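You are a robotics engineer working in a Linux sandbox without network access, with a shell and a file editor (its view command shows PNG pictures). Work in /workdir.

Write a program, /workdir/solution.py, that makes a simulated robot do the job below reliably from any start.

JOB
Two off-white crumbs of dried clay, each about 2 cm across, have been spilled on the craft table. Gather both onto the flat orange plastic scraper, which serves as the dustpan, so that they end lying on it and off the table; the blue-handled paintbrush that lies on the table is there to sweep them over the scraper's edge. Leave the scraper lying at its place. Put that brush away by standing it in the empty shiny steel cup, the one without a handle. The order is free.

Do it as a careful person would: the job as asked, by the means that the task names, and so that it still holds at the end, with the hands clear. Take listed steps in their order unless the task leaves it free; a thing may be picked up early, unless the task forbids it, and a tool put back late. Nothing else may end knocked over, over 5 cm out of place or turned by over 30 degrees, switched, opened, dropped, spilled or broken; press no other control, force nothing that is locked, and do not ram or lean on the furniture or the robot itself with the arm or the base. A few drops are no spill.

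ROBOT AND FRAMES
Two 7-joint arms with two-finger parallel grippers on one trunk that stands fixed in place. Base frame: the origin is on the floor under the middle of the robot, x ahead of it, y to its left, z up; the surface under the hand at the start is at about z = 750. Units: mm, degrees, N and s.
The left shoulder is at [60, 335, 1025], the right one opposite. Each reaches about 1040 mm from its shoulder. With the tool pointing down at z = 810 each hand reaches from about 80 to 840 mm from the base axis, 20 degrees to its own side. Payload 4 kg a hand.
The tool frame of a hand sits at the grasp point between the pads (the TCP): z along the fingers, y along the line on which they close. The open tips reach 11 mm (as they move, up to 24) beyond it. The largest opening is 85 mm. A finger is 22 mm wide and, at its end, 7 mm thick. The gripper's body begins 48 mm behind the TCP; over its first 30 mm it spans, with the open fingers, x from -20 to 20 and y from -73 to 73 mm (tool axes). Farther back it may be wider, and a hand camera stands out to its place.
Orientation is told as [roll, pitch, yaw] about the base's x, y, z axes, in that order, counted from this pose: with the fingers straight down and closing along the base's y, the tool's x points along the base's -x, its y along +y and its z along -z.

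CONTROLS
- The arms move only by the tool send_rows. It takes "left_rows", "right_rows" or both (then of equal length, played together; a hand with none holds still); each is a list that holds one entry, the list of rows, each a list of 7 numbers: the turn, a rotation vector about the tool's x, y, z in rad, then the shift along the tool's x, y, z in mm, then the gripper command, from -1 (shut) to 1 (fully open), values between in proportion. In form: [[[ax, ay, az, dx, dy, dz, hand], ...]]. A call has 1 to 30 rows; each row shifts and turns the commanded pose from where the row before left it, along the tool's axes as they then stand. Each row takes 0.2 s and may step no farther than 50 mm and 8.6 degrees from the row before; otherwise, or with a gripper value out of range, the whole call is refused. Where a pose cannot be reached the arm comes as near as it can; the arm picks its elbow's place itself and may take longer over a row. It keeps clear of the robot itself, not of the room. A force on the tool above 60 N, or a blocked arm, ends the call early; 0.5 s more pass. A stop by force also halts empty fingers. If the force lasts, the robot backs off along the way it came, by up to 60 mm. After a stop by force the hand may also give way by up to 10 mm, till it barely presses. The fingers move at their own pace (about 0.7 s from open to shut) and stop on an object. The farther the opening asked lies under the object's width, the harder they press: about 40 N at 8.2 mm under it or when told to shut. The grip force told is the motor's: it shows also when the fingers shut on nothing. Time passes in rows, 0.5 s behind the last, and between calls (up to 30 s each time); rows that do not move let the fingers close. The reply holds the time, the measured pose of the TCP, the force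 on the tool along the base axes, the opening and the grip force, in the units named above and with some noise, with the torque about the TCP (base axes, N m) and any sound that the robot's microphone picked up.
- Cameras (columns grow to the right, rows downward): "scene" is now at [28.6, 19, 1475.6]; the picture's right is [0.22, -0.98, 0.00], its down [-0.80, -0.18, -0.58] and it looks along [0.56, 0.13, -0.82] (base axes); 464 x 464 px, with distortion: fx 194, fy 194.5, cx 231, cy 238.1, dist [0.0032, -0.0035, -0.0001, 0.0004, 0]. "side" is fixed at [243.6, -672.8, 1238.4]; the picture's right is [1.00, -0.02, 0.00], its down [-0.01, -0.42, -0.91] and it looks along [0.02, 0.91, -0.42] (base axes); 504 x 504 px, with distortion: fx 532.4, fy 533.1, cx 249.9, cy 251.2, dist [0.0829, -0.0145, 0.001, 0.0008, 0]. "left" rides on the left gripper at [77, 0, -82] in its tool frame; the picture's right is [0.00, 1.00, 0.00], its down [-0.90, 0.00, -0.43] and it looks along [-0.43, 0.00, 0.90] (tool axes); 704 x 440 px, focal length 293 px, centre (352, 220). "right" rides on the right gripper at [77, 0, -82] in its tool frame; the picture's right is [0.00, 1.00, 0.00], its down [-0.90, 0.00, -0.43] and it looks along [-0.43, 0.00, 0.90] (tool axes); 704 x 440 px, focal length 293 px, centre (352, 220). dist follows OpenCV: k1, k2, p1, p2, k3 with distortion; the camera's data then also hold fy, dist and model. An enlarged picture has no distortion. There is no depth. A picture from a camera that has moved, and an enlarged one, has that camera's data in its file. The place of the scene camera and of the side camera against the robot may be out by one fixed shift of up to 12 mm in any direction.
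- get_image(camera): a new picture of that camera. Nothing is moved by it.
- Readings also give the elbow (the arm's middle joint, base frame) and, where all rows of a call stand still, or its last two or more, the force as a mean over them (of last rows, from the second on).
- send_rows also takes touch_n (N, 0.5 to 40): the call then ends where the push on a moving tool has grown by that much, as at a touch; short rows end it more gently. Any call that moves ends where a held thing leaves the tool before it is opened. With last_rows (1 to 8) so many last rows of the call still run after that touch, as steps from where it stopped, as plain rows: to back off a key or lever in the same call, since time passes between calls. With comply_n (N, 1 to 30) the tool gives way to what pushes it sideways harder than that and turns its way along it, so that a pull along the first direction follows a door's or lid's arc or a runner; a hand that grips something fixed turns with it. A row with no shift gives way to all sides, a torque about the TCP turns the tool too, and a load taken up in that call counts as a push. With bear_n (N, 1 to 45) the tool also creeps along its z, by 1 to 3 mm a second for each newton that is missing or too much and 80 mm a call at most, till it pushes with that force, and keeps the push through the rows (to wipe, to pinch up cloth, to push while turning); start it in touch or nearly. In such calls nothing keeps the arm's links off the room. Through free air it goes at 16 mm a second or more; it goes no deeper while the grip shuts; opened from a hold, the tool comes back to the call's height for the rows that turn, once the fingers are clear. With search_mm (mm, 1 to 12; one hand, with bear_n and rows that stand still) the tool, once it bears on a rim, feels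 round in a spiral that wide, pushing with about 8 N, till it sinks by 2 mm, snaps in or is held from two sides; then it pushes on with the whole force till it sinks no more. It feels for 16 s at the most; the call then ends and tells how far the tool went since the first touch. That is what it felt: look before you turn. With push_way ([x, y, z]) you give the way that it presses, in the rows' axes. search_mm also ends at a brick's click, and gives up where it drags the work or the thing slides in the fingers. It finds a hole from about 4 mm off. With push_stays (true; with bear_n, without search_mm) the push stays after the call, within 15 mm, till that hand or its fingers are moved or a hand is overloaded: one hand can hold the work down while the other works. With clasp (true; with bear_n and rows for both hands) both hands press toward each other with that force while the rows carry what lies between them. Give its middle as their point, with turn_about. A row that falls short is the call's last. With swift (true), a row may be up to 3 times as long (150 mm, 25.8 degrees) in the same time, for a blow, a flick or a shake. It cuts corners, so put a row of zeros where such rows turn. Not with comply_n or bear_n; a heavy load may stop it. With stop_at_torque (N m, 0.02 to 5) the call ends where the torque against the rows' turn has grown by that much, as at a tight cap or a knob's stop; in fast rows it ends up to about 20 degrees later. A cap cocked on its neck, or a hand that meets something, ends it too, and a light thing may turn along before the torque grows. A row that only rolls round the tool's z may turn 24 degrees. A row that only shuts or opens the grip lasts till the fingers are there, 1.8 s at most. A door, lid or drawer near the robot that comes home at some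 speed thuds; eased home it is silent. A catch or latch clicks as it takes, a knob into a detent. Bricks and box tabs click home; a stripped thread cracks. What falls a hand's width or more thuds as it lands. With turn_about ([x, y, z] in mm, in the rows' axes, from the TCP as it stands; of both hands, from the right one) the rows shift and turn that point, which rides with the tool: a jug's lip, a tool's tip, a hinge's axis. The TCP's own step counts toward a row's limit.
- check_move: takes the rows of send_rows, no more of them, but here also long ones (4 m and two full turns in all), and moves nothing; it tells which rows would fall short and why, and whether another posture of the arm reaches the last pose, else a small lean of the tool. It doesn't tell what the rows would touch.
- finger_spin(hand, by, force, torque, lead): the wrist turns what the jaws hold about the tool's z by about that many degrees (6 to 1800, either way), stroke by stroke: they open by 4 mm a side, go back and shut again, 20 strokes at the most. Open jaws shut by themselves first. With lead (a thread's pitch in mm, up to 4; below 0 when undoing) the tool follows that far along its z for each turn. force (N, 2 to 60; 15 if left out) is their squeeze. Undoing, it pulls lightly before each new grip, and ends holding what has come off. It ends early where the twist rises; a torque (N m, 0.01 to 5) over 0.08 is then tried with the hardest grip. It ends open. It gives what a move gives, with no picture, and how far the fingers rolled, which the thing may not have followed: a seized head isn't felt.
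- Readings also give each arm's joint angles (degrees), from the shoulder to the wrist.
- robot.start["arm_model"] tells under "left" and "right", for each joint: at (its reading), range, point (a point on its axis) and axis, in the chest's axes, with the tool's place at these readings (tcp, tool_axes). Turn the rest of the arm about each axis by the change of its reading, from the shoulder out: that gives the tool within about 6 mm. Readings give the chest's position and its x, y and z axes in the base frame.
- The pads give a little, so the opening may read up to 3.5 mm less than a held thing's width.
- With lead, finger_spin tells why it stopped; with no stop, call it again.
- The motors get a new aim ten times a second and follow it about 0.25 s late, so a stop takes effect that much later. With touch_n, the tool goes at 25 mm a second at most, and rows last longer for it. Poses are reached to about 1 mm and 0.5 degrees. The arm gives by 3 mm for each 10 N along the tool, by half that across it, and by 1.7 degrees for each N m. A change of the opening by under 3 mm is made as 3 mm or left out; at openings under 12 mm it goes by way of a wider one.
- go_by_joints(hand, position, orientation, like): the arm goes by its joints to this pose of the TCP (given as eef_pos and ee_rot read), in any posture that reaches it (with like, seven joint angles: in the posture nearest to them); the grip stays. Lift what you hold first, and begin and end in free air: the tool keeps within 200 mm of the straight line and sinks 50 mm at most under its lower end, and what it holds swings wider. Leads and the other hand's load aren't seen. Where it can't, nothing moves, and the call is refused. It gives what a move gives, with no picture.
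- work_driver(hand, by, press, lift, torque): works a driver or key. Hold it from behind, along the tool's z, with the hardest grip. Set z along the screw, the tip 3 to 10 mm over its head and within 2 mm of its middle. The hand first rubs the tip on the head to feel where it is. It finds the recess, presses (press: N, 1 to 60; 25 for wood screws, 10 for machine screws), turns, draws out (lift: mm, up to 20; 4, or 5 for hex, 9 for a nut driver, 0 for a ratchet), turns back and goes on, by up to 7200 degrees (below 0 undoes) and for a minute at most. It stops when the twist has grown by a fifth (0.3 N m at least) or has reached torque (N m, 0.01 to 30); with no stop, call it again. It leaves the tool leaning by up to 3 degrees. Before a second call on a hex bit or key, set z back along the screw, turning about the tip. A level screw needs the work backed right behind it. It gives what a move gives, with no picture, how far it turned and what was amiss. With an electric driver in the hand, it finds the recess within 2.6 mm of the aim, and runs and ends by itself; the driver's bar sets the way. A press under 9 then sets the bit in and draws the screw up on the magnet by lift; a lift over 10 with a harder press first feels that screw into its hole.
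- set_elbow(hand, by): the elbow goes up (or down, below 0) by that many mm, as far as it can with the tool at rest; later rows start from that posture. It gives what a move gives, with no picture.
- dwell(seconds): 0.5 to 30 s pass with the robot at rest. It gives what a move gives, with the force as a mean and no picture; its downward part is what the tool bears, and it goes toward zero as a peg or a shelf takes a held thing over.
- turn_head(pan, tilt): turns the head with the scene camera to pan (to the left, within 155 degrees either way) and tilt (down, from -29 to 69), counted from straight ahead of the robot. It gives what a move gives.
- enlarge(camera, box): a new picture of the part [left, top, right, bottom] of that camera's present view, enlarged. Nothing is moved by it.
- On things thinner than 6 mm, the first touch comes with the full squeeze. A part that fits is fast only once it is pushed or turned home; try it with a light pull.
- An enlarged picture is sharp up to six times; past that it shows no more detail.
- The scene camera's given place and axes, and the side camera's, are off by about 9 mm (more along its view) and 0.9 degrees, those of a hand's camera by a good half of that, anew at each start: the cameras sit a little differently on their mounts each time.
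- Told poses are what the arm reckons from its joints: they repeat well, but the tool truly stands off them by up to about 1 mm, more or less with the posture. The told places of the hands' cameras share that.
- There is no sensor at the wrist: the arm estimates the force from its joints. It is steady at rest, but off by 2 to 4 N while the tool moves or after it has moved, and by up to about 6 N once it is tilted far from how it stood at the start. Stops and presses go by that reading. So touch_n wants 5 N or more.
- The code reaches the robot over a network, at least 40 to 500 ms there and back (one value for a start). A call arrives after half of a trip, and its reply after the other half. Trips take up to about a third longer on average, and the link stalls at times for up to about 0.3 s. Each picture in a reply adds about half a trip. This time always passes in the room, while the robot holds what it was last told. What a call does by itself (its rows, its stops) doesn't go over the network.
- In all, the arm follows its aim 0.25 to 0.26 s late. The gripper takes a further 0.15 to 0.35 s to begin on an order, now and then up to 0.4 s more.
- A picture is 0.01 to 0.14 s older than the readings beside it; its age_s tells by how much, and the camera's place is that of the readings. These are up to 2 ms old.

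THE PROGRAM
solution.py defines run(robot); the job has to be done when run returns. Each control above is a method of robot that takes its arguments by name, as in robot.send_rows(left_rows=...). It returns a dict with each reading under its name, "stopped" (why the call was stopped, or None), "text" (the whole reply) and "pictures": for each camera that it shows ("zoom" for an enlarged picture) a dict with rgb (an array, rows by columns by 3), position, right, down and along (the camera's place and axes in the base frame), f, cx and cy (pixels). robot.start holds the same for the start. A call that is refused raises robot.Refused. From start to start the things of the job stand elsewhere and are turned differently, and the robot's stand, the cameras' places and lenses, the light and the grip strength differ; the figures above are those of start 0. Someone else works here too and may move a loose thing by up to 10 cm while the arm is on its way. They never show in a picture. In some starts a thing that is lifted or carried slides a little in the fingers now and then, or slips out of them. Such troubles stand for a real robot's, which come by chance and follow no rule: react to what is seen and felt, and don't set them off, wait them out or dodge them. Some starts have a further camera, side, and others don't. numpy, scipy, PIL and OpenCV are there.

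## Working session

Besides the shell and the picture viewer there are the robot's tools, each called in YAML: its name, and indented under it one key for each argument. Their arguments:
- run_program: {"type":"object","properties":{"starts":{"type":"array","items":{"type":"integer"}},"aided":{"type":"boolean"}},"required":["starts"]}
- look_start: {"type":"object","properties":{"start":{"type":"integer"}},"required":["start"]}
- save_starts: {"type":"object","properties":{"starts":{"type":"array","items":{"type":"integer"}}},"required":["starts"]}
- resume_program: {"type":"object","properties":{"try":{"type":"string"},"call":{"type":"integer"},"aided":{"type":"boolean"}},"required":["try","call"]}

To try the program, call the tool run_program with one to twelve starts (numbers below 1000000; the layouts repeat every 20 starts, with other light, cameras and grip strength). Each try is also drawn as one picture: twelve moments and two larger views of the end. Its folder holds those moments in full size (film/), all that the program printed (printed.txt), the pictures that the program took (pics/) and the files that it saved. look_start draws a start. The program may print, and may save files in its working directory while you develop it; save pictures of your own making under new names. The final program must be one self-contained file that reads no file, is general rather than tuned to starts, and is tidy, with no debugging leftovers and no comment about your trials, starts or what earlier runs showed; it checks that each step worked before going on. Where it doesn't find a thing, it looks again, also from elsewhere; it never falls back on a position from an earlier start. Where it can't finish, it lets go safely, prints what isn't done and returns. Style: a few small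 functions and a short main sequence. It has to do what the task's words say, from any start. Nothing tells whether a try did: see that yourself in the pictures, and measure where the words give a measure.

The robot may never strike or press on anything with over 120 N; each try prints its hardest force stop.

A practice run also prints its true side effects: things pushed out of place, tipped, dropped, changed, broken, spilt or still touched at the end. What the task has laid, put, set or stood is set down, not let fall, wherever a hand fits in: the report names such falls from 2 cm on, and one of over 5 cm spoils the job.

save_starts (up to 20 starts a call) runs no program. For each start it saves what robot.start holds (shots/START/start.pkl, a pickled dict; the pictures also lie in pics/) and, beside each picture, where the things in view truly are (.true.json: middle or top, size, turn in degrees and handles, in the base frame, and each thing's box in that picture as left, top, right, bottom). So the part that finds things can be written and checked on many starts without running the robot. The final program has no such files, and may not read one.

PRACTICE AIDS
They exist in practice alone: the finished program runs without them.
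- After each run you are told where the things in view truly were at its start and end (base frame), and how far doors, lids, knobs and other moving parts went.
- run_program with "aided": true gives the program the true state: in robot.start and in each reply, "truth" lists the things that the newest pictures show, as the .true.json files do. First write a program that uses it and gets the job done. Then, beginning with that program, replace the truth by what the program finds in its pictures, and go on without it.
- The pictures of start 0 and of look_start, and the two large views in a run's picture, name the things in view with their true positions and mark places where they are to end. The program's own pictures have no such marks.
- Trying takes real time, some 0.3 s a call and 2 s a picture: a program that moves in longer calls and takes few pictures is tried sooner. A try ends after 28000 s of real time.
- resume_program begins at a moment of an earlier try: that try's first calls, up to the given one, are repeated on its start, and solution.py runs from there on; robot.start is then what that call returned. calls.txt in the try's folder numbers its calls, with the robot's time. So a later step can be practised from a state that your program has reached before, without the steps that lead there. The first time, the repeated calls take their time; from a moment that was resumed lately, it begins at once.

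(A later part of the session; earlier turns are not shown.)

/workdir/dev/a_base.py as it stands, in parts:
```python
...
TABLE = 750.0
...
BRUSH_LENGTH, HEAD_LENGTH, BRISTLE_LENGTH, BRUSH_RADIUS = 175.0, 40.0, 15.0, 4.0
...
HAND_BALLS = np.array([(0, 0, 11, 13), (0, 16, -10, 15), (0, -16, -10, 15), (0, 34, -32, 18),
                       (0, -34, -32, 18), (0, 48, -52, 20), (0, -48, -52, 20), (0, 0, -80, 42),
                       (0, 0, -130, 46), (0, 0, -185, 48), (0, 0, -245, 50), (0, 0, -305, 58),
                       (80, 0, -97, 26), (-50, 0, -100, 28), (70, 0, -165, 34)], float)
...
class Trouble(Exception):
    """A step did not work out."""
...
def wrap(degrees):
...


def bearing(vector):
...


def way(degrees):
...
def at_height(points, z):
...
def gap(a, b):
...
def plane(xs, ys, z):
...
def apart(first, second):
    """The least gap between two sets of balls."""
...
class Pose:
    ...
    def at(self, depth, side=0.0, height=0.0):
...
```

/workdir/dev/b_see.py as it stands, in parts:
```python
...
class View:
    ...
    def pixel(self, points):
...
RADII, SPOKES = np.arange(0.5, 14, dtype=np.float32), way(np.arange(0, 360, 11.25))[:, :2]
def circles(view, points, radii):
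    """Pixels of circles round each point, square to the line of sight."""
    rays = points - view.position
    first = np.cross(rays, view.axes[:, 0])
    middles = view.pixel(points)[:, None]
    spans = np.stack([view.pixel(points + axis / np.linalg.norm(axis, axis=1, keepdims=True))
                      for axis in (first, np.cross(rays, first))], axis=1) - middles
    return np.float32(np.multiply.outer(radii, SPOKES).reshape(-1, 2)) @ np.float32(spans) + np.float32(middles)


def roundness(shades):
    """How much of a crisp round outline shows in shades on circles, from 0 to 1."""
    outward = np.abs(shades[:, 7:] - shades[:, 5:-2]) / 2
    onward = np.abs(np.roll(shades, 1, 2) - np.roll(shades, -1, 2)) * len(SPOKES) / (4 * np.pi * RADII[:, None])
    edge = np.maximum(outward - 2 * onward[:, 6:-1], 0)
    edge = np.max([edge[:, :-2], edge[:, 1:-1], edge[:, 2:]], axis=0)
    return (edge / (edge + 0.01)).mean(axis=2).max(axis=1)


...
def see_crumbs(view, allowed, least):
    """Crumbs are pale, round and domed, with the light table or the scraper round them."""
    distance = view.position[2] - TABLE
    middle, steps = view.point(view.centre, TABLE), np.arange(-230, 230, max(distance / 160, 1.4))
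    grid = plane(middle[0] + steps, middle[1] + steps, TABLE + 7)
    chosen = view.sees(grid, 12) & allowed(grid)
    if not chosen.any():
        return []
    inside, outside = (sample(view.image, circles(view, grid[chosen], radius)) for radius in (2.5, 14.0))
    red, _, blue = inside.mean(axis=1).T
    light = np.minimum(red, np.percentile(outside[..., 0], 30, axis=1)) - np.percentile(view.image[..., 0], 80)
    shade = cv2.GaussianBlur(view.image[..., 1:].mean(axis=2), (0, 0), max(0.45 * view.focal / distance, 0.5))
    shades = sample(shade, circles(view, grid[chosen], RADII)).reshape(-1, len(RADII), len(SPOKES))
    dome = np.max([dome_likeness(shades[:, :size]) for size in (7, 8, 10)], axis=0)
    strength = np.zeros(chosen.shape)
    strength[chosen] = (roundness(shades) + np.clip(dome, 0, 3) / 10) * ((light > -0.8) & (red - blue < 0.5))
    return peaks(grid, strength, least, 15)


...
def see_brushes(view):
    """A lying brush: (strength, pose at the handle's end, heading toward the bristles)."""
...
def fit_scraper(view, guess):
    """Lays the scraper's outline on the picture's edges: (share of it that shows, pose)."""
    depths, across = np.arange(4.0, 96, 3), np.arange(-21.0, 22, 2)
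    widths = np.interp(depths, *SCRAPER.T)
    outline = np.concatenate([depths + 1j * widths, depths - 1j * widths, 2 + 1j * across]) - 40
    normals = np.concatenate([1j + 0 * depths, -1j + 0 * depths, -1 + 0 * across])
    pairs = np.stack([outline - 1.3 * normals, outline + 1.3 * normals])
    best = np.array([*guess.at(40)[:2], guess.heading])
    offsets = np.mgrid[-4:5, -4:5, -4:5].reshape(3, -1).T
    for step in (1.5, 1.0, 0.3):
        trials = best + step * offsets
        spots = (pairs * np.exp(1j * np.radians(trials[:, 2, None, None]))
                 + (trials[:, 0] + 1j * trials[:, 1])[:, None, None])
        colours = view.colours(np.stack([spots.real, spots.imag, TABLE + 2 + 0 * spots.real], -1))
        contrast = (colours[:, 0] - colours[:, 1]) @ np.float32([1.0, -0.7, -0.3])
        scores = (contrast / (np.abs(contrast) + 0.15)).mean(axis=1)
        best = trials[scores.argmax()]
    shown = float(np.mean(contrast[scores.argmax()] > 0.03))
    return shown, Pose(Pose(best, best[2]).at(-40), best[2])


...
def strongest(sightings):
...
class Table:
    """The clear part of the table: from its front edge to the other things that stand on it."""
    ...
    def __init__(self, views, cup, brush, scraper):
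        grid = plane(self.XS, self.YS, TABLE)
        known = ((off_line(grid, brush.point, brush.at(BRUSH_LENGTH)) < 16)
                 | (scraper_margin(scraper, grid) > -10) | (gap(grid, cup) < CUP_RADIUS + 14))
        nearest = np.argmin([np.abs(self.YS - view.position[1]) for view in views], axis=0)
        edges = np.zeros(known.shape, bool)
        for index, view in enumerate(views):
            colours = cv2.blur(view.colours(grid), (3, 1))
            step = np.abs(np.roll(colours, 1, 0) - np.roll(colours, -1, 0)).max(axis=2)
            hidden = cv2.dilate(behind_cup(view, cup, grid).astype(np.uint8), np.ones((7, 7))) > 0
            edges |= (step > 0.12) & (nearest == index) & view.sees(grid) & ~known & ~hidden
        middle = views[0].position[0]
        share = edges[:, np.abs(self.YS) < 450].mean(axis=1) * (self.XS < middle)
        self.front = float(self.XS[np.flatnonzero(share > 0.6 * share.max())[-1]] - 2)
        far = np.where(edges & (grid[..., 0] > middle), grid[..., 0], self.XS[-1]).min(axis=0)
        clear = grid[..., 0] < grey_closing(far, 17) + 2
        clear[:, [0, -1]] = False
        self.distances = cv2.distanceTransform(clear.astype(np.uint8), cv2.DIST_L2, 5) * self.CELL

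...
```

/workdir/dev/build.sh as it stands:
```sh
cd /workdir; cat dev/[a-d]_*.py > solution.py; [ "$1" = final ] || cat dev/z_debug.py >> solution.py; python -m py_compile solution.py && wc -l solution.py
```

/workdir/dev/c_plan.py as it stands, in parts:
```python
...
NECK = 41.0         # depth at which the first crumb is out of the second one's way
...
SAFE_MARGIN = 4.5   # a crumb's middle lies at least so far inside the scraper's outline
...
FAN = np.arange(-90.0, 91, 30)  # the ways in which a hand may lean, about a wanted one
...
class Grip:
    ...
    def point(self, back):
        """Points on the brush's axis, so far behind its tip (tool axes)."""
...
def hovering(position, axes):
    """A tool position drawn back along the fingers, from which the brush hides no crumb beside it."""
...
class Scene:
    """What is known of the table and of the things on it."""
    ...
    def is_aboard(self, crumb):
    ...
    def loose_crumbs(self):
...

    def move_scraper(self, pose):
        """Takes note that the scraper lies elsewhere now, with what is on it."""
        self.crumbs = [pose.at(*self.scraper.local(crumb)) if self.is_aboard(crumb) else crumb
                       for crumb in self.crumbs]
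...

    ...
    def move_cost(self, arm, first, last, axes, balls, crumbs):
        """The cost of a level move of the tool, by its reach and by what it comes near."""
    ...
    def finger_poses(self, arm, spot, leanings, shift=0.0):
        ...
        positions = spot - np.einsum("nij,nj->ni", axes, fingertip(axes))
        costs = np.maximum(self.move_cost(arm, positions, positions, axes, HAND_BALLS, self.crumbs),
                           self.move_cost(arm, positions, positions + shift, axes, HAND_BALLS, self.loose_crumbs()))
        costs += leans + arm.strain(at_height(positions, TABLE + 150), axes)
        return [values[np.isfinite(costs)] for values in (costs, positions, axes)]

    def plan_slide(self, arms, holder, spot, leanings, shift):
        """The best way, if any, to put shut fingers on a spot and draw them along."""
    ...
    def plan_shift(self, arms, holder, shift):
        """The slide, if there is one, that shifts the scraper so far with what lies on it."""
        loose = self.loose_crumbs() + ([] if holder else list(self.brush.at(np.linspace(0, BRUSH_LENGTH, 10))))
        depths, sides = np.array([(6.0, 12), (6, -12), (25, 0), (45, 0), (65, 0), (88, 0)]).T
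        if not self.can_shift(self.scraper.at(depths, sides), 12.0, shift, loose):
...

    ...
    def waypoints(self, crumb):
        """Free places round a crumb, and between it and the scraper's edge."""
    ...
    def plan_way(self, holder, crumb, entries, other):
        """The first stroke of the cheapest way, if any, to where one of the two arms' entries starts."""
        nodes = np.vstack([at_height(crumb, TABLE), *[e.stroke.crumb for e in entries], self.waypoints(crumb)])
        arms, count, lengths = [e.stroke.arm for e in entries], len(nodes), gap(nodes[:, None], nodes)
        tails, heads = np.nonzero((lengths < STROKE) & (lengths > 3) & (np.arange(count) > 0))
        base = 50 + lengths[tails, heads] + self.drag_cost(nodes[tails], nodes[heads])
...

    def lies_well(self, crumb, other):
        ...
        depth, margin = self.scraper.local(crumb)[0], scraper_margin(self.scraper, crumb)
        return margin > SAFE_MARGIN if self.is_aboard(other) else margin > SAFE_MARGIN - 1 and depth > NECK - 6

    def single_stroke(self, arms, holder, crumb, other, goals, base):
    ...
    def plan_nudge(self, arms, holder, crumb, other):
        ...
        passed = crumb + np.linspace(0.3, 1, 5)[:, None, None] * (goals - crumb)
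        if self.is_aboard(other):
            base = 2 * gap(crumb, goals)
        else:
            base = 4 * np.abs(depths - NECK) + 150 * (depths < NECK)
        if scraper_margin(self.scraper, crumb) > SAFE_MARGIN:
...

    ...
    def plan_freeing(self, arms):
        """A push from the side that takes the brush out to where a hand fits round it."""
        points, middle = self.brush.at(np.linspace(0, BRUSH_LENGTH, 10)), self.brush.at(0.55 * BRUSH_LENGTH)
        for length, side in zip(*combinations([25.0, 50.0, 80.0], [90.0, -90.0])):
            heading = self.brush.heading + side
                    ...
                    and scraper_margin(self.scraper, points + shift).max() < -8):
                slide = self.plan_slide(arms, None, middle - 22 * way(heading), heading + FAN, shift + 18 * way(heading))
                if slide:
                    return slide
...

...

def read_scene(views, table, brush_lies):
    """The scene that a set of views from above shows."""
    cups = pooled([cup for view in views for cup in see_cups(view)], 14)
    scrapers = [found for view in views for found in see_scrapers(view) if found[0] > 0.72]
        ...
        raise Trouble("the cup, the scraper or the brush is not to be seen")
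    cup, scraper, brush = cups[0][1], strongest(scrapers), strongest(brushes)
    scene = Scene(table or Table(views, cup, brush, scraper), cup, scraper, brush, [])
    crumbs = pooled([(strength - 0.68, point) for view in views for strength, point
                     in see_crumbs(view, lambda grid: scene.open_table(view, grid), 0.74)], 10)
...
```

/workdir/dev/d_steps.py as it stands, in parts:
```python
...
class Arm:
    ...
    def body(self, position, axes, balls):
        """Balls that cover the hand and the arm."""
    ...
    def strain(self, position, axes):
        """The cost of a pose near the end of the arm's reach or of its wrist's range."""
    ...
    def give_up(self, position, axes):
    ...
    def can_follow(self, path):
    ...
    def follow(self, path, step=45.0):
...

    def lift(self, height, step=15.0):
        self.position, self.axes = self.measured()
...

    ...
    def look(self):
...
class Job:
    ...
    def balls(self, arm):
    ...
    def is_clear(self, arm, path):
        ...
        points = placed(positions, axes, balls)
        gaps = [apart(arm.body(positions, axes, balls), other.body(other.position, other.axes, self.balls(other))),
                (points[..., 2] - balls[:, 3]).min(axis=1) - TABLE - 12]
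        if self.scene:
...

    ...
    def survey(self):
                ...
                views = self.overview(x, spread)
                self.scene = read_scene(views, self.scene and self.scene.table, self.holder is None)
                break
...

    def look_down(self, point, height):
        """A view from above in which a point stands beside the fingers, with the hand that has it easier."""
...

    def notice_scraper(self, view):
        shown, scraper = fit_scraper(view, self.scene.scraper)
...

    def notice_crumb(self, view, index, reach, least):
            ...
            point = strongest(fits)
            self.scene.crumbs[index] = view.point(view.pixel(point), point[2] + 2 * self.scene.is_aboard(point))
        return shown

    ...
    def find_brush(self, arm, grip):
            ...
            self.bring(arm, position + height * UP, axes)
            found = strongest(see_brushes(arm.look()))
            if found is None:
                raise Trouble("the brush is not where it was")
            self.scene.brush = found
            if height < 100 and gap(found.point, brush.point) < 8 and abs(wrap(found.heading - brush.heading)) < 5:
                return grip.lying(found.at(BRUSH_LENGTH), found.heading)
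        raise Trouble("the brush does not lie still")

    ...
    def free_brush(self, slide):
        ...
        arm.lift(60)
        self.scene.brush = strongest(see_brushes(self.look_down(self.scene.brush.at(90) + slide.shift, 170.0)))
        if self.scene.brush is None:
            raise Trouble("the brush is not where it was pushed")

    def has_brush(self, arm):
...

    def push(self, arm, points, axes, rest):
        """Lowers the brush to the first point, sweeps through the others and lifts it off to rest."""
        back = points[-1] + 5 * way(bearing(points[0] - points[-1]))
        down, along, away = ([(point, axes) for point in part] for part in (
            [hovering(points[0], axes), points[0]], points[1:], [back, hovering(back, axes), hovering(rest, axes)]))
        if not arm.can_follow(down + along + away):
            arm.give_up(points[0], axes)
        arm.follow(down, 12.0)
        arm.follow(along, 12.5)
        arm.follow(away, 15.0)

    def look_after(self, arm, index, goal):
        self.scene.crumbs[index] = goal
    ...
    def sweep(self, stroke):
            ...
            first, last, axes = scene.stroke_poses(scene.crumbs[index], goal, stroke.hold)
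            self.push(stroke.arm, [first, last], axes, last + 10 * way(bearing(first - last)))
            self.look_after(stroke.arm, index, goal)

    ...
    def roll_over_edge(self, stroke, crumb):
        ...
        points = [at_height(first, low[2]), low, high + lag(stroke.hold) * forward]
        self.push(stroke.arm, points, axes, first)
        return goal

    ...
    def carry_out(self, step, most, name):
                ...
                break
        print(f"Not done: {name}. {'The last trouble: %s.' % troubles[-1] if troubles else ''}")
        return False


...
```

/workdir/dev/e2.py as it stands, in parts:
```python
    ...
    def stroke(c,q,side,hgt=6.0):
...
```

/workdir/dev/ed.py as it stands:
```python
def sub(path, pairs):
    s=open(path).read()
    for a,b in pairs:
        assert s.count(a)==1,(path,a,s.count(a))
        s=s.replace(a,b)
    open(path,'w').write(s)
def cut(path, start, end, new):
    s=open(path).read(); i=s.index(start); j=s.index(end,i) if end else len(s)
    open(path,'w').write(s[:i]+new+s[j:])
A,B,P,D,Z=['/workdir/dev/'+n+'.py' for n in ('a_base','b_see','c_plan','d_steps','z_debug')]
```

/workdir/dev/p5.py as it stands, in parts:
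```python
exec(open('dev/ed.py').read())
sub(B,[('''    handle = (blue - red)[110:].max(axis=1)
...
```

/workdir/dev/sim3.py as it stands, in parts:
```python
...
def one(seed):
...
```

```bash
cd /workdir && python - <<'E'
exec(open('dev/ed.py').read())
sub(B,[
('''    return np.float32(np.multiply.outer(radii, SPOKES).reshape(-1, 2)) @ np.float32(spans) + np.float32(middles)
''','''    offsets = np.multiply.outer(radii, SPOKES).reshape(-1, 2)
    return np.float32(offsets) @ np.float32(spans) + np.float32(middles)
'''),
('''    onward = np.abs(np.roll(shades, 1, 2) - np.roll(shades, -1, 2)) * len(SPOKES) / (4 * np.pi * RADII[:, None])
''','''    arcs = 4 * np.pi * RADII[:, None] / len(SPOKES)
    onward = np.abs(np.roll(shades, 1, 2) - np.roll(shades, -1, 2)) / arcs
'''),
('''    light = np.minimum(red, np.percentile(outside[..., 0], 30, axis=1)) - np.percentile(view.image[..., 0], 80)
''','''    ground = np.percentile(outside[..., 0], 30, axis=1)
    light = np.minimum(red, ground) - np.percentile(view.image[..., 0], 80)
'''),
('share > 0.6 * share.max()','share >= 0.6 * share.max()'),
('''    middle, steps = view.point(view.centre, TABLE), np.arange(-230, 230, max(distance / 160, 1.4))
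    grid = plane(middle[0] + steps, middle[1] + steps, TABLE + 7)
''','''    middle, offsets = view.point(view.centre, TABLE), np.arange(-230, 230, max(distance / 160, 1.4))
    grid = plane(middle[0] + offsets, middle[1] + offsets, TABLE + 7)
'''),
('''        trials = best + step * offsets
        spots = (pairs * np.exp(1j * np.radians(trials[:, 2, None, None]))
                 + (trials[:, 0] + 1j * trials[:, 1])[:, None, None])
''','''        poses = best + step * offsets
        spots = (pairs * np.exp(1j * np.radians(poses[:, 2, None, None]))
                 + (poses[:, 0] + 1j * poses[:, 1])[:, None, None])
'''),
('best = trials[scores.argmax()]','best = poses[scores.argmax()]'),
])
sub(P,[
('''        costs = np.maximum(self.move_cost(arm, positions, positions, axes, HAND_BALLS, self.crumbs),
                           self.move_cost(arm, positions, positions + shift, axes, HAND_BALLS, self.loose_crumbs()))
        costs += leans + arm.strain(at_height(positions, TABLE + 150), axes)
''','''        landing = self.move_cost(arm, positions, positions, axes, HAND_BALLS, self.crumbs)
        drawing = self.move_cost(arm, positions, positions + shift, axes, HAND_BALLS, self.loose_crumbs())
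        costs = np.maximum(landing, drawing) + leans + arm.strain(at_height(positions, TABLE + 150), axes)
'''),
('''        loose = self.loose_crumbs() + ([] if holder else list(self.brush.at(np.linspace(0, BRUSH_LENGTH, 10))))
''','''        loose = self.loose_crumbs() + ([] if holder else list(self.along_brush()))
'''),
('''    def move_scraper(self, pose):''','''    def along_brush(self):
        return self.brush.at(np.linspace(0, BRUSH_LENGTH, 10))

    def move_scraper(self, pose):'''),
('''        points, middle = self.brush.at(np.linspace(0, BRUSH_LENGTH, 10)), self.brush.at(0.55 * BRUSH_LENGTH)
''','''        points, middle = self.along_brush(), self.brush.at(0.55 * BRUSH_LENGTH)
'''),
('''        nodes = np.vstack([at_height(crumb, TABLE), *[e.stroke.crumb for e in entries], self.waypoints(crumb)])
        arms, count, lengths = [e.stroke.arm for e in entries], len(nodes), gap(nodes[:, None], nodes)
''','''        arms, targets = zip(*[entry.stroke[:2] for entry in entries])
        nodes = np.vstack([at_height(crumb, TABLE), *targets, self.waypoints(crumb)])
        count, lengths = len(nodes), gap(nodes[:, None], nodes)
'''),
('''        return margin > SAFE_MARGIN if self.is_aboard(other) else margin > SAFE_MARGIN - 1 and depth > NECK - 6
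''','''        if self.is_aboard(other):
            return margin > SAFE_MARGIN
        return margin > SAFE_MARGIN - 1 and depth > NECK - 6
'''),
('''                slide = self.plan_slide(arms, None, middle - 22 * way(heading), heading + FAN, shift + 18 * way(heading))
''','''                spot, push = middle - 22 * way(heading), shift + 18 * way(heading)
                slide = self.plan_slide(arms, None, spot, heading + FAN, push)
'''),
('''def read_scene(views, table, brush_lies):
    """The scene that a set of views from above shows."""
''','''def read_scene(views, earlier, brush_lies):
    """The scene that a set of views from above shows; the table's outline is kept from an earlier one."""
'''),
('''    cup, scraper, brush = cups[0][1], strongest(scrapers), strongest(brushes)
    scene = Scene(table or Table(views, cup, brush, scraper), cup, scraper, brush, [])
''','''    cup, scraper, brush = cups[0][1], strongest(scrapers), strongest(brushes) or earlier.brush
    scene = Scene(earlier.table if earlier else Table(views, cup, brush, scraper), cup, scraper, brush, [])
'''),
('the table\'s outline is kept from an earlier one."""','the table is mapped only the first time."""'),
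])
s=open(P).read().replace('earlier.brush','known.brush').replace('earlier.table if earlier','known.table if known').replace('(views, earlier, brush_lies)','(views, known, brush_lies)'); open(P,'w').write(s)
sub(D,[
('read_scene(views, self.scene and self.scene.table, self.holder is None)','read_scene(views, self.scene, self.holder is None)'),
('''        gaps = [apart(arm.body(positions, axes, balls), other.body(other.position, other.axes, self.balls(other))),
''','''        other_body = other.body(other.position, other.axes, self.balls(other))
        gaps = [apart(arm.body(positions, axes, balls), other_body),
'''),
('''            self.scene.crumbs[index] = view.point(view.pixel(point), point[2] + 2 * self.scene.is_aboard(point))
''','''            height = point[2] + 2 * self.scene.is_aboard(point)
            self.scene.crumbs[index] = view.point(view.pixel(point), height)
'''),
('''            if height < 100 and gap(found.point, brush.point) < 8 and abs(wrap(found.heading - brush.heading)) < 5:
''','''            same = gap(found.point, brush.point) < 8 and abs(wrap(found.heading - brush.heading)) < 5
            if same and height < 100:
'''),
('''        self.scene.brush = strongest(see_brushes(self.look_down(self.scene.brush.at(90) + slide.shift, 170.0)))
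        if self.scene.brush is None:
            raise Trouble("the brush is not where it was pushed")
''','''        self.notice_brush(self.look_down(self.scene.brush.at(90) + slide.shift, 170.0))
'''),
('''            found = strongest(see_brushes(arm.look()))
            if found is None:
                raise Trouble("the brush is not where it was")
            self.scene.brush = found
''','''            found = self.notice_brush(arm.look())
'''),
('''    def notice_scraper(self, view):''','''    def notice_brush(self, view):
        found = see_brushes(view)
        if not found:
            raise Trouble("the brush is not where it should be")
        self.scene.brush = strongest(found)
        return self.scene.brush

    def notice_scraper(self, view):'''),
('''    def push(self, arm, points, axes, rest):
        """Lowers the brush to the first point, sweeps through the others and lifts it off to rest."""
        back = points[-1] + 5 * way(bearing(points[0] - points[-1]))
        down, along, away = ([(point, axes) for point in part] for part in (
            [hovering(points[0], axes), points[0]], points[1:], [back, hovering(back, axes), hovering(rest, axes)]))
        if not arm.can_follow(down + along + away):
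            arm.give_up(points[0], axes)
        arm.follow(down, 12.0)
        arm.follow(along, 12.5)
        arm.follow(away, 15.0)

''',''),
('''    def lift(self, height, step=15.0):''','''    def brush_along(self, points, axes, rest):
        """Lowers the brush to the first point, sweeps through the others and lifts it off to rest."""
        back = points[-1] + 5 * way(bearing(points[0] - points[-1]))
        down = [(point, axes) for point in (hovering(points[0], axes), points[0])]
        along = [(point, axes) for point in points[1:]]
        away = [(point, axes) for point in (back, hovering(back, axes), hovering(rest, axes))]
        if not self.can_follow(down + along + away):
            self.give_up(points[0], axes)
        self.follow(down, 12.0)
        self.follow(along, 12.5)
        self.follow(away, 15.0)

    def lift(self, height, step=15.0):'''),
('self.push(stroke.arm, [first, last], axes,','stroke.arm.brush_along([first, last], axes,'),
('self.push(stroke.arm, points, axes, first)','stroke.arm.brush_along(points, axes, first)'),
('''        print(f"Not done: {name}. {'The last trouble: %s.' % troubles[-1] if troubles else ''}")
''','''        print(f"Not done: {name} ({troubles[-1] if troubles else 'it took too many steps'}).")
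'''),
])
E
sh dev/build.sh; cat dev/[a-d]_*.py | awk 'length>110{print NR": "length": "$0}' | cut -c1-160; grep -n "read_scene" dev/*.py | grep -v good_ | head; python dev/sim.py | cut -c1-12 | tr '\n' ' '; (python dev/sim3.py 200 390 > dev/sim3.out 2>&1 &)
```

```text
1649 solution.py
dev/c_plan.py:449:def read_scene(views, known, brush_lies):
dev/d_steps.py:271:                self.scene = read_scene(views, self.scene, self.holder is None)
dev/mkset12.py:8:    sc=read_scene(V,None,True); T=truths(data)
dev/sv.py:11:            sc=read_scene(V,table,table is None); table=sc.table
0 True 0.9s  1 True 0.7s  2 True 1.1s  3 True 1.3s  4 True 0.9s  5 True 1.0s  6 True 0.5s  7 True 0.7s  8 True 1.1s  9 True 1.0s  10 True 1.0s 11 True 0.5s 12 True 0.8s 13 True 0.9s 14 True 0.9s 15 True 0.7s 16 True 1.1s 17 True 0.7s 18 True 1.3s 19 True 1.4s 
```

run_program:
  starts: [300,301,302,303,304,305,306,307,308,309,310,311]

```text
start 300: the program ran to its end; ended at 336 s after 213 calls; force stops 0; side effects: none; picture: runs/032_start300/film.png
truly, at the start (base frame, mm): blue paintbrush middle [463.0, 31.0, 754.0], turned -80.0 degrees; clay crumb middle [350.0, 45.0, 757.0], turned -141.0 degrees; orange plastic scraper middle [351.0, -142.0, 751.0], turned 57.0 degrees; clay crumb middle [344.0, 93.0, 756.0], turned -99.0 degrees; steel tool cup middle [475.0, 196.0, 795.0], turned -116.0 degrees; crumpled tissue middle [682.0, 176.0, 760.0]; peach clay ball middle [662.0, 310.0, 765.0]; small wire coil middle [664.0, 308.0, 755.0], turned 90.0 degrees; patterned mug middle [570.0, 463.0, 797.0], turned 150.0 degrees; white clay disc middle [698.0, 233.0, 754.0]; red clay punch middle [678.0, 366.0, 763.0], turned 90.0 degrees; yellow clay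 punch middle [673.0, 378.0, 763.0], turned 90.0 degrees; small clear box middle [675.0, 372.0, 759.0], turned 125.0 degrees
truly, at the end (base frame, mm): blue paintbrush middle [458.0, 224.0, 837.0], turned 120.0 degrees; clay crumb middle [351.0, -148.0, 759.0], turned 115.0 degrees; orange plastic scraper middle [352.0, -142.0, 751.0], turned 56.0 degrees; clay crumb middle [332.0, -168.0, 758.0], turned 76.0 degrees; steel tool cup middle [475.0, 197.0, 795.0], turned -115.0 degrees; pink needle tool middle [350.0, 649.0, 753.0], turned 90.0 degrees; clear clay press plate middle [568.0, 625.0, 767.0], turned 98.0 degrees; grey work tile middle [600.0, -600.0, 753.0], turned 85.0 degrees; patterned mug middle [570.0, 463.0, 797.0], turned 150.0 degrees; unpainted puppy figurine middle [638.0, -450.0, 776.0], turned 100.0 degrees; thick wire coil middle [692.0, 682.0, 755.0], turned 90.0 degrees
truly, parts that move: long-nose pliers handle turns from 0 (shut) to 14 (open) degrees: -0 at the start, -0 to -0 on the way, -0 at the end

start 301: the program ran to its end; ended at 511 s after 265 calls; force stops 0; side effects: none; picture: runs/032_start301/film.png
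truly, at the start (base frame, mm): blue paintbrush middle [482.0, -93.0, 754.0], turned 81.0 degrees; clay crumb middle [327.0, 33.0, 757.0], turned -106.0 degrees; orange plastic scraper middle [318.0, -196.0, 751.0], turned 87.0 degrees; clay crumb middle [376.0, -63.0, 756.0], turned 173.0 degrees; steel tool cup middle [509.0, 185.0, 795.0], turned 128.0 degrees; clay berry pot middle [663.0, -328.0, 775.0], turned 170.0 degrees; checked drying tray middle [660.0, -340.0, 754.0], turned 90.0 degrees; clay pebble pot middle [669.0, -384.0, 775.0], turned 130.0 degrees; patterned mug middle [570.0, 364.0, 797.0], turned 150.0 degrees; peach clay ball middle [662.0, 211.0, 765.0]; small wire coil middle [664.0, 208.0, 755.0], turned 90.0 degrees; clay flower pot middle [675.0, -440.0, 775.0], turned 90.0 degrees; crumpled tissue middle [682.0, 76.0, 760.0]; red clay punch middle [677.0, 267.0, 763.0], turned 90.0 degrees; yellow clay punch middle [672.0, 278.0, 763.0], turned 90.0 degrees; black saucepan middle [805.0, -121.0, 817.0], turned -36.0 degrees
truly, at the end (base frame, mm): blue paintbrush middle [498.0, 203.0, 825.0], turned 121.0 degrees; clay crumb middle [310.0, -224.0, 759.0], turned 148.0 degrees; orange plastic scraper middle [317.0, -192.0, 751.0], turned 87.0 degrees; clay crumb middle [318.0, -198.0, 759.0], turned 168.0 degrees; steel tool cup middle [509.0, 185.0, 795.0], turned 128.0 degrees; pink needle tool middle [350.0, 549.0, 753.0], turned 90.0 degrees; clear clay press plate middle [568.0, 525.0, 767.0], turned 98.0 degrees; grey work tile middle [600.0, -700.0, 753.0], turned 85.0 degrees; unpainted puppy figurine middle [638.0, -550.0, 776.0], turned 100.0 degrees; white paint tube middle [590.0, 798.0, 751.0], turned 85.0 degrees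; sky blue paint tube middle [629.0, 798.0, 751.0], turned 85.0 degrees; patterned mug middle [570.0, 364.0, 797.0], turned 150.0 degrees; thick wire coil middle [692.0, 582.0, 755.0], turned 90.0 degrees
truly, parts that move: long-nose pliers handle turns from 0 (shut) to 14 (open) degrees: -0 at the start, -0 to -0 on the way, -0 at the end

start 302: the program ran to its end; ended at 342 s after 249 calls; force stops 0; side effects: none; picture: runs/032_start302/film.png
truly, at the start (base frame, mm): blue paintbrush middle [576.0, 43.0, 754.0], turned 101.0 degrees; clay crumb middle [309.0, 91.0, 757.0], turned 108.0 degrees; orange plastic scraper middle [380.0, -281.0, 751.0], turned -41.0 degrees; clay crumb middle [351.0, 143.0, 756.0], turned -150.0 degrees; steel tool cup middle [505.0, 199.0, 795.0], turned -3.0 degrees; clay berry pot middle [663.0, -228.0, 775.0], turned 170.0 degrees; checked drying tray middle [660.0, -240.0, 754.0], turned 90.0 degrees; clay pebble pot middle [669.0, -284.0, 775.0], turned 130.0 degrees; peach clay ball middle [662.0, 310.0, 765.0]; patterned mug middle [570.0, 463.0, 797.0], turned 150.0 degrees; crumpled tissue middle [682.0, 176.0, 760.0]; small wire coil middle [664.0, 308.0, 755.0], turned 90.0 degrees; black saucepan middle [805.0, -21.0, 817.0], turned -36.0 degrees; clay flower pot middle [675.0, -340.0, 775.0], turned 90.0 degrees; white clay disc middle [698.0, 233.0, 754.0]; red clay punch middle [678.0, 366.0, 763.0], turned 90.0 degrees
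truly, at the end (base frame, mm): blue paintbrush middle [499.0, 168.0, 837.0], turned -106.0 degrees; clay crumb middle [378.0, -283.0, 759.0], turned 12.0 degrees; orange plastic scraper middle [384.0, -284.0, 751.0], turned -41.0 degrees; clay crumb middle [356.0, -266.0, 758.0], turned 153.0 degrees; steel tool cup middle [505.0, 199.0, 795.0], turned -3.0 degrees; pink needle tool middle [350.0, 649.0, 753.0], turned 90.0 degrees; clear clay press plate middle [568.0, 625.0, 767.0], turned 98.0 degrees; grey work tile middle [600.0, -600.0, 753.0], turned 85.0 degrees; patterned mug middle [570.0, 463.0, 797.0], turned 150.0 degrees; unpainted puppy figurine middle [638.0, -450.0, 776.0], turned 100.0 degrees; thick wire coil middle [692.0, 682.0, 755.0], turned 90.0 degrees
truly, parts that move: long-nose pliers handle turns from 0 (shut) to 14 (open) degrees: -0 at the start, -0 to -0 on the way, -0 at the end; spray button slides from 0 (shut) to 4 (open) mm: -0 at the start, -0 to -0 on the way, -0 at the end

start 303: the program ran to its end; ended at 349 s after 231 calls; force stops 0; side effects: none; picture: runs/032_start303/film.png
truly, at the start (base frame, mm): blue paintbrush middle [361.0, 157.0, 754.0], turned 102.0 degrees; clay crumb middle [402.0, -7.0, 757.0], turned -130.0 degrees; orange plastic scraper middle [351.0, -318.0, 751.0], turned 134.0 degrees; clay crumb middle [523.0, -53.0, 756.0], turned 60.0 degrees; steel tool cup middle [462.0, 167.0, 795.0], turned -9.0 degrees; clay berry pot middle [613.0, -328.0, 775.0], turned 170.0 degrees; black saucepan middle [755.0, -121.0, 817.0], turned -36.0 degrees; checked drying tray middle [610.0, -340.0, 754.0], turned 90.0 degrees; white tile middle [688.0, -78.0, 755.0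], turned 93.0 degrees; clay pebble pot middle [619.0, -384.0, 775.0], turned 130.0 degrees
truly, at the end (base frame, mm): blue paintbrush middle [452.0, 185.0, 825.0], turned 123.0 degrees; clay crumb middle [376.0, -343.0, 759.0], turned -128.0 degrees; orange plastic scraper middle [351.0, -319.0, 751.0], turned 134.0 degrees; clay crumb middle [358.0, -325.0, 758.0], turned 12.0 degrees; steel tool cup middle [462.0, 167.0, 795.0], turned -9.0 degrees; pink needle tool middle [300.0, 549.0, 753.0], turned 90.0 degrees; clear clay press plate middle [518.0, 525.0, 767.0], turned 98.0 degrees; grey work tile middle [550.0, -700.0, 753.0], turned 85.0 degrees; unpainted puppy figurine middle [588.0, -550.0, 776.0], turned 100.0 degrees; white paint tube middle [540.0, 798.0, 751.0], turned 85.0 degrees; sky blue paint tube middle [579.0, 798.0, 751.0], turned 85.0 degrees; thick wire coil middle [642.0, 582.0, 755.0], turned 90.0 degrees; patterned mug middle [520.0, 363.0, 797.0], turned 150.0 degrees; cobalt paint tube middle [618.0, 798.0, 751.0], turned 85.0 degrees; clay flower pot middle [625.0, -440.0, 775.0], turned 90.0 degrees; violet paint tube middle [656.0, 798.0, 751.0], turned 85.0 degrees
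truly, parts that move: long-nose pliers handle turns from 0 (shut) to 14 (open) degrees: -0 at the start, -0 to -0 on the way, -0 at the end

start 304: the program ran to its end; ended at 400 s after 240 calls; force stops 0; side effects: none; picture: runs/032_start304/film.png
truly, at the start (base frame, mm): blue paintbrush middle [577.0, 6.0, 754.0], turned 70.0 degrees; clay crumb middle [314.0, 57.0, 757.0], turned 78.0 degrees; orange plastic scraper middle [436.0, -269.0, 751.0], turned 164.0 degrees; clay crumb middle [423.0, -140.0, 756.0], turned -125.0 degrees; steel tool cup middle [494.0, 225.0, 795.0], turned 20.0 degrees; crumpled tissue middle [682.0, 176.0, 760.0]; peach clay ball middle [662.0, 311.0, 765.0]; white clay disc middle [698.0, 233.0, 754.0]
truly, at the end (base frame, mm): blue paintbrush middle [482.0, 242.0, 825.0], turned 120.0 degrees; clay crumb middle [470.0, -275.0, 759.0], turned 55.0 degrees; orange plastic scraper middle [437.0, -269.0, 751.0], turned 164.0 degrees; clay crumb middle [444.0, -272.0, 759.0], turned -52.0 degrees; steel tool cup middle [494.0, 225.0, 795.0], turned 20.0 degrees; pink needle tool middle [350.0, 649.0, 753.0], turned 90.0 degrees; clear clay press plate middle [568.0, 625.0, 767.0], turned 98.0 degrees; grey work tile middle [600.0, -600.0, 753.0], turned 85.0 degrees; patterned mug middle [570.0, 464.0, 797.0], turned 150.0 degrees; unpainted puppy figurine middle [638.0, -450.0, 776.0], turned 100.0 degrees; thick wire coil middle [692.0, 682.0, 755.0], turned 90.0 degrees; sealed white clay pack middle [681.0, 520.0, 757.0]
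truly, parts that move: long-nose pliers handle turns from 0 (shut) to 14 (open) degrees: -0 at the start, -0 to -0 on the way, -0 at the end

start 305: the program ran to its end; ended at 430 s after 227 calls; force stops 0; side effects: none; picture: runs/032_start305/film.png
truly, at the start (base frame, mm): blue paintbrush middle [278.0, 219.0, 754.0], turned 120.0 degrees; clay crumb middle [392.0, 72.0, 757.0], turned -134.0 degrees; orange plastic scraper middle [344.0, -41.0, 751.0], turned 161.0 degrees; clay crumb middle [297.0, -142.0, 756.0], turned -104.0 degrees; steel tool cup middle [415.0, 193.0, 795.0], turned 90.0 degrees; patterned mug middle [520.0, 464.0, 797.0], turned 150.0 degrees; clay berry pot middle [613.0, -228.0, 775.0], turned 170.0 degrees; peach clay ball middle [612.0, 311.0, 765.0]; yellow clay punch middle [622.0, 378.0, 763.0], turned 90.0 degrees; checked drying tray middle [610.0, -240.0, 754.0], turned 90.0 degrees; small wire coil middle [614.0, 308.0, 755.0], turned 90.0 degrees; red clay punch middle [627.0, 366.0, 763.0], turned 90.0 degrees; clay pebble pot middle [619.0, -284.0, 775.0], turned 130.0 degrees; small clear box middle [625.0, 372.0, 759.0], turned 125.0 degrees; black saucepan middle [755.0, -21.0, 817.0], turned -36.0 degrees; white clay disc middle [648.0, 233.0, 754.0]
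truly, at the end (base frame, mm): blue paintbrush middle [401.0, 209.0, 825.0], turned 135.0 degrees; clay crumb middle [360.0, -45.0, 759.0], turned -112.0 degrees; orange plastic scraper middle [344.0, -42.0, 751.0], turned 162.0 degrees; clay crumb middle [377.0, -56.0, 758.0], turned -131.0 degrees; steel tool cup middle [415.0, 193.0, 795.0], turned 90.0 degrees; pink needle tool middle [300.0, 649.0, 753.0], turned 90.0 degrees; clear clay press plate middle [518.0, 625.0, 767.0], turned 98.0 degrees; grey work tile middle [550.0, -600.0, 753.0], turned 85.0 degrees; patterned mug middle [520.0, 464.0, 797.0], turned 150.0 degrees; unpainted puppy figurine middle [588.0, -450.0, 776.0], turned 100.0 degrees; thick wire coil middle [642.0, 682.0, 755.0], turned 90.0 degrees; sealed white clay pack middle [631.0, 520.0, 757.0]; white paint tube middle [540.0, 898.0, 751.0], turned 85.0 degrees; sky blue paint tube middle [579.0, 898.0, 751.0], turned 85.0 degrees
truly, parts that move: long-nose pliers handle turns from 0 (shut) to 14 (open) degrees: -0 at the start, -0 to -0 on the way, -0 at the end

start 306: the program ran to its end; ended at 346 s after 230 calls; force stops 0; side effects: none; picture: runs/032_start306/film.png
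truly, at the start (base frame, mm): blue paintbrush middle [366.0, 219.0, 754.0], turned 97.0 degrees; clay crumb middle [238.0, 38.0, 757.0], turned 176.0 degrees; orange plastic scraper middle [278.0, -201.0, 751.0], turned -18.0 degrees; clay crumb middle [268.0, 128.0, 756.0], turned 148.0 degrees; steel tool cup middle [475.0, 248.0, 795.0], turned 131.0 degrees; patterned mug middle [520.0, 413.0, 797.0], turned 150.0 degrees; clear clay press plate middle [518.0, 575.0, 767.0], turned 98.0 degrees; sealed white clay pack middle [632.0, 469.0, 757.0]; yellow clay punch middle [623.0, 328.0, 763.0], turned 90.0 degrees; red clay punch middle [628.0, 316.0, 763.0], turned 90.0 degrees; small clear box middle [625.0, 322.0, 759.0], turned 125.0 degrees; peach clay ball middle [612.0, 260.0, 765.0]; pink needle tool middle [300.0, 599.0, 753.0], turned 90.0 degrees; long-nose pliers middle [658.0, 380.0, 755.0], turned 2.0 degrees; long-nose pliers handle middle [674.0, 343.0, 755.0], turned to -0.0 degrees (shut 0.0, open 14.0); small wire coil middle [614.0, 258.0, 755.0], turned 90.0 degrees
truly, at the end (base frame, mm): blue paintbrush middle [480.0, 269.0, 825.0], turned 69.0 degrees; clay crumb middle [272.0, -200.0, 759.0], turned -6.0 degrees; orange plastic scraper middle [278.0, -202.0, 751.0], turned -18.0 degrees; clay crumb middle [248.0, -186.0, 758.0], turned 21.0 degrees; steel tool cup middle [475.0, 249.0, 795.0], turned 130.0 degrees; pink needle tool middle [300.0, 599.0, 753.0], turned 90.0 degrees; clear clay press plate middle [518.0, 575.0, 767.0], turned 98.0 degrees; grey work tile middle [550.0, -650.0, 753.0], turned 85.0 degrees; unpainted puppy figurine middle [588.0, -500.0, 776.0], turned 100.0 degrees; patterned mug middle [520.0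, 413.0, 797.0], turned 150.0 degrees; white paint tube middle [540.0, 848.0, 751.0], turned 85.0 degrees; thick wire coil middle [642.0, 632.0, 755.0], turned 90.0 degrees; sky blue paint tube middle [579.0, 848.0, 751.0], turned 85.0 degrees; sealed white clay pack middle [632.0, 469.0, 757.0]; cobalt paint tube middle [618.0, 848.0, 751.0], turned 85.0 degrees
truly, parts that move: long-nose pliers handle turns from 0 (shut) to 14 (open) degrees: -0 at the start, -0 to -0 on the way, -0 at the end

start 307: the program ran to its end; ended at 273 s after 175 calls; force stops 0; side effects: none; picture: runs/032_start307/film.png
truly, at the start (base frame, mm): blue paintbrush middle [599.0, -56.0, 754.0], turned 59.0 degrees; clay crumb middle [385.0, -55.0, 757.0], turned -112.0 degrees; orange plastic scraper middle [591.0, -246.0, 751.0], turned -78.0 degrees; clay crumb middle [346.0, 53.0, 756.0], turned -60.0 degrees; steel tool cup middle [555.0, 167.0, 795.0], turned 133.0 degrees; clay berry pot middle [713.0, -278.0, 775.0], turned 170.0 degrees; clay pebble pot middle [719.0, -334.0, 775.0], turned 130.0 degrees; checked drying tray middle [710.0, -290.0, 754.0], turned 90.0 degrees; clay flower pot middle [725.0, -390.0, 775.0], turned 90.0 degrees; patterned mug middle [620.0, 414.0, 797.0], turned 150.0 degrees; unpainted puppy figurine middle [688.0, -500.0, 776.0], turned 100.0 degrees
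truly, at the end (base frame, mm): blue paintbrush middle [546.0, 137.0, 837.0], turned -105.0 degrees; clay crumb middle [592.0, -239.0, 759.0], turned 123.0 degrees; orange plastic scraper middle [592.0, -247.0, 751.0], turned -78.0 degrees; clay crumb middle [580.0, -208.0, 759.0], turned 169.0 degrees; steel tool cup middle [555.0, 167.0, 795.0], turned 133.0 degrees; pink needle tool middle [400.0, 599.0, 753.0], turned 90.0 degrees; clear clay press plate middle [618.0, 575.0, 767.0], turned 98.0 degrees; grey work tile middle [650.0, -650.0, 753.0], turned 85.0 degrees; patterned mug middle [620.0, 414.0, 797.0], turned 150.0 degrees
truly, parts that move: long-nose pliers handle turns from 0 (shut) to 14 (open) degrees: -0 at the start, -0 to -0 on the way, -0 at the end; spray button slides from 0 (shut) to 4 (open) mm: -0 at the start, -0 to -0 on the way, -0 at the end

start 308: the program ran to its end; ended at 260 s after 168 calls; force stops 0; side effects: none; picture: runs/032_start308/film.png
truly, at the start (base frame, mm): blue paintbrush middle [450.0, -129.0, 754.0], turned -103.0 degrees; clay crumb middle [298.0, -102.0, 757.0], turned -81.0 degrees; orange plastic scraper middle [310.0, 32.0, 751.0], turned 56.0 degrees; clay crumb middle [277.0, -56.0, 756.0], turned -54.0 degrees; steel tool cup middle [507.0, 177.0, 795.0], turned 26.0 degrees; clay berry pot middle [663.0, -228.0, 775.0], turned 170.0 degrees; clay pebble pot middle [669.0, -284.0, 775.0], turned 130.0 degrees; checked drying tray middle [660.0, -240.0, 754.0], turned 90.0 degrees; crumpled tissue middle [682.0, 176.0, 760.0]; clay flower pot middle [675.0, -340.0, 775.0], turned 90.0 degrees; peach clay ball middle [662.0, 310.0, 765.0]; white clay disc middle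 [698.0, 233.0, 754.0]; small wire coil middle [664.0, 308.0, 755.0], turned 90.0 degrees
truly, at the end (base frame, mm): blue paintbrush middle [496.0, 195.0, 825.0], turned 122.0 degrees; clay crumb middle [300.0, 13.0, 759.0], turned -50.0 degrees; orange plastic scraper middle [314.0, 38.0, 751.0], turned 54.0 degrees; clay crumb middle [308.0, 28.0, 758.0], turned -58.0 degrees; steel tool cup middle [507.0, 177.0, 795.0], turned 26.0 degrees; pink needle tool middle [350.0, 649.0, 753.0], turned 90.0 degrees; clear clay press plate middle [568.0, 625.0, 767.0], turned 98.0 degrees; grey work tile middle [600.0, -600.0, 753.0], turned 85.0 degrees; patterned mug middle [570.0, 463.0, 797.0], turned 150.0 degrees; unpainted puppy figurine middle [638.0, -450.0, 776.0], turned 100.0 degrees; thick wire coil middle [692.0, 682.0, 755.0], turned 90.0 degrees

start 309: the program ran to its end; ended at 244 s after 172 calls; force stops 0; side effects: none; picture: runs/032_start309/film.png
truly, at the start (base frame, mm): blue paintbrush middle [501.0, 82.0, 754.0], turned 118.0 degrees; clay crumb middle [559.0, -24.0, 757.0], turned 49.0 degrees; orange plastic scraper middle [344.0, 122.0, 751.0], turned 137.0 degrees; clay crumb middle [493.0, -54.0, 756.0], turned 172.0 degrees; steel tool cup middle [529.0, 253.0, 795.0], turned -117.0 degrees; patterned mug middle [570.0, 463.0, 797.0], turned 150.0 degrees; peach clay ball middle [662.0, 310.0, 765.0]; small wire coil middle [664.0, 308.0, 755.0], turned 90.0 degrees; red clay punch middle [678.0, 366.0, 763.0], turned 90.0 degrees; yellow clay punch middle [673.0, 378.0, 763.0], turned 90.0 degrees; small clear box middle [675.0, 372.0, 759.0], turned 125.0 degrees; crumpled tissue middle [682.0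, 176.0, 760.0]; white clay disc middle [698.0, 233.0, 754.0]; clay berry pot middle [663.0, -228.0, 775.0], turned 170.0 degrees; checked drying tray middle [660.0, -240.0, 754.0], turned 90.0 degrees; clay pebble pot middle [669.0, -284.0, 775.0], turned 130.0 degrees
truly, at the end (base frame, mm): blue paintbrush middle [522.0, 284.0, 837.0], turned 105.0 degrees; clay crumb middle [377.0, 106.0, 759.0], turned -19.0 degrees; orange plastic scraper middle [344.0, 123.0, 751.0], turned 137.0 degrees; clay crumb middle [348.0, 117.0, 758.0], turned -55.0 degrees; steel tool cup middle [529.0, 253.0, 795.0], turned -117.0 degrees; pink needle tool middle [350.0, 649.0, 753.0], turned 90.0 degrees; clear clay press plate middle [568.0, 625.0, 767.0], turned 98.0 degrees; grey work tile middle [600.0, -600.0, 753.0], turned 85.0 degrees; patterned mug middle [570.0, 463.0, 797.0], turned 150.0 degrees; unpainted puppy figurine middle [638.0, -450.0, 776.0], turned 100.0 degrees; thick wire coil middle [692.0, 682.0, 755.0], turned 90.0 degrees; sealed white clay pack middle [682.0, 519.0, 757.0]
truly, parts that move: long-nose pliers handle turns from 0 (shut) to 14 (open) degrees: -0 at the start, -0 to -0 on the way, -0 at the end

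start 310: the program ran to its end; ended at 437 s after 246 calls; force stops 0; side effects: none; picture: runs/032_start310/film.png
truly, at the start (base frame, mm): blue paintbrush middle [432.0, -364.0, 754.0], turned -72.0 degrees; clay crumb middle [360.0, 106.0, 757.0], turned -122.0 degrees; orange plastic scraper middle [272.0, -129.0, 751.0], turned -104.0 degrees; clay crumb middle [288.0, -354.0, 756.0], turned -15.0 degrees; steel tool cup middle [488.0, 199.0, 795.0], turned -123.0 degrees; crumpled tissue middle [632.0, 76.0, 760.0]; peach clay ball middle [612.0, 211.0, 765.0]; white clay disc middle [648.0, 133.0, 754.0]; small wire coil middle [614.0, 208.0, 755.0], turned 90.0 degrees; clay berry pot middle [613.0, -328.0, 775.0], turned 170.0 degrees; clay pebble pot middle [619.0, -384.0, 775.0], turned 130.0 degrees; clay flower pot middle [625.0, -440.0, 775.0], turned 90.0 degrees
truly, at the end (base frame, mm): blue paintbrush middle [490.0, 220.0, 825.0], turned 78.0 degrees; clay crumb middle [276.0, -115.0, 759.0], turned 100.0 degrees; orange plastic scraper middle [272.0, -130.0, 751.0], turned -104.0 degrees; clay crumb middle [287.0, -96.0, 758.0], turned -33.0 degrees; steel tool cup middle [488.0, 199.0, 795.0], turned -123.0 degrees; pink needle tool middle [300.0, 549.0, 753.0], turned 90.0 degrees; clear clay press plate middle [518.0, 525.0, 767.0], turned 98.0 degrees; grey work tile middle [550.0, -700.0, 753.0], turned 85.0 degrees; unpainted puppy figurine middle [588.0, -550.0, 776.0], turned 100.0 degrees; white paint tube middle [540.0, 798.0, 751.0], turned 85.0 degrees; sky blue paint tube middle [579.0, 798.0, 751.0], turned 85.0 degrees; thick wire coil middle [642.0, 582.0, 755.0], turned 90.0 degrees; patterned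 mug middle [520.0, 364.0, 797.0], turned 150.0 degrees; cobalt paint tube middle [617.0, 798.0, 751.0], turned 85.0 degrees; clay flower pot middle [625.0, -440.0, 775.0], turned 90.0 degrees; lemon paint tube middle [540.0, 921.0, 751.0], turned 85.0 degrees
truly, parts that move: long-nose pliers handle turns from 0 (shut) to 14 (open) degrees: -0 at the start, -0 to -0 on the way, -0 at the end; spray button slides from 0 (shut) to 4 (open) mm: -0 at the start, -0 to -0 on the way, -0 at the end

start 311: the program ran to its end; ended at 566 s after 278 calls; force stops 0; side effects: none; picture: runs/032_start311/film.png
truly, at the start (base frame, mm): blue paintbrush middle [323.0, 84.0, 754.0], turned 101.0 degrees; clay crumb middle [436.0, -118.0, 757.0], turned 171.0 degrees; orange plastic scraper middle [505.0, -215.0, 751.0], turned 3.0 degrees; clay crumb middle [481.0, -331.0, 756.0], turned 11.0 degrees; steel tool cup middle [552.0, 0.0, 795.0], turned 94.0 degrees; crumpled tissue middle [682.0, 76.0, 760.0]; peach clay ball middle [662.0, 211.0, 765.0]; clay pebble pot middle [669.0, -384.0, 775.0], turned 130.0 degrees; white clay disc middle [698.0, 133.0, 754.0]; clay flower pot middle [675.0, -440.0, 775.0], turned 90.0 degrees; unpainted puppy figurine middle [638.0, -550.0, 776.0], turned 100.0 degrees; small wire coil middle [664.0, 208.0, 755.0], turned 90.0 degrees; clay berry pot middle [663.0, -328.0, 775.0], turned 170.0 degrees; checked drying tray middle [660.0, -340.0, 754.0], turned 90.0 degrees; red clay punch middle [677.0, 267.0, 763.0], turned 90.0 degrees; black saucepan middle [805.0, -121.0, 817.0], turned -36.0 degrees
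truly, at the end (base frame, mm): blue paintbrush middle [568.0, -13.0, 825.0], turned -45.0 degrees; clay crumb middle [502.0, -223.0, 760.0], turned 138.0 degrees; orange plastic scraper middle [507.0, -223.0, 751.0], turned 4.0 degrees; clay crumb middle [476.0, -222.0, 759.0], turned -148.0 degrees; steel tool cup middle [552.0, 0.0, 795.0], turned 94.0 degrees; pink needle tool middle [350.0, 549.0, 753.0], turned 90.0 degrees; clear clay press plate middle [568.0, 525.0, 767.0], turned 98.0 degrees; grey work tile middle [600.0, -700.0, 753.0], turned 85.0 degrees; unpainted puppy figurine middle [638.0, -550.0, 776.0], turned 100.0 degrees; white paint tube middle [590.0, 798.0, 751.0], turned 85.0 degrees; sky blue paint tube middle [629.0, 798.0, 751.0], turned 85.0 degrees; patterned mug middle [570.0, 364.0, 797.0], turned 150.0 degrees; thick wire coil middle [692.0, 582.0, 755.0], turned 90.0 degrees
truly, parts that move: spray button slides from 0 (shut) to 4 (open) mm: -0 at the start, -0 to -0 on the way, -0 at the end
```

```bash
cd /workdir && ls runs/032_start311 && cat runs/032_start311/printed.txt | head; tail -3 dev/sim3.out; grep -c . dev/sim3.out; for d in runs/032_*; do echo $d $(grep -c EDGE $d/log.txt) $(grep -c '!!' $d/log.txt) $(grep -c 'STOP\|SOUND' $d/log.txt) $(grep -c pick_up $d/log.txt) $(tail -3 $d/log.txt | grep look_for | cut -d']' -f2); done; grep -h '!!\|STOP\|SOUND' runs/032_*/log.txt | cut -c1-170
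```

```text
calls.txt
film
film.png
log.txt
looks.pkl
pics
printed.txt
scene.pkl
solution.py
0
runs/032_start300 0 0 0 3
runs/032_start301 0 0 0 3
runs/032_start302 0 0 0 4 (15,-6) (44,-2) m15,175
runs/032_start303 0 0 0 4
runs/032_start304 0 0 0 4
runs/032_start305 0 0 0 4 (33,-3) (12,2) m15,175
runs/032_start306 0 0 0 5
runs/032_start307 0 0 0 3
runs/032_start308 0 0 0 3 (37,0) (19,-3) m15,175
runs/032_start309 0 0 0 3
runs/032_start310 0 0 0 5 (33,-3) (12,6) m14,175
runs/032_start311 0 0 0 4
```

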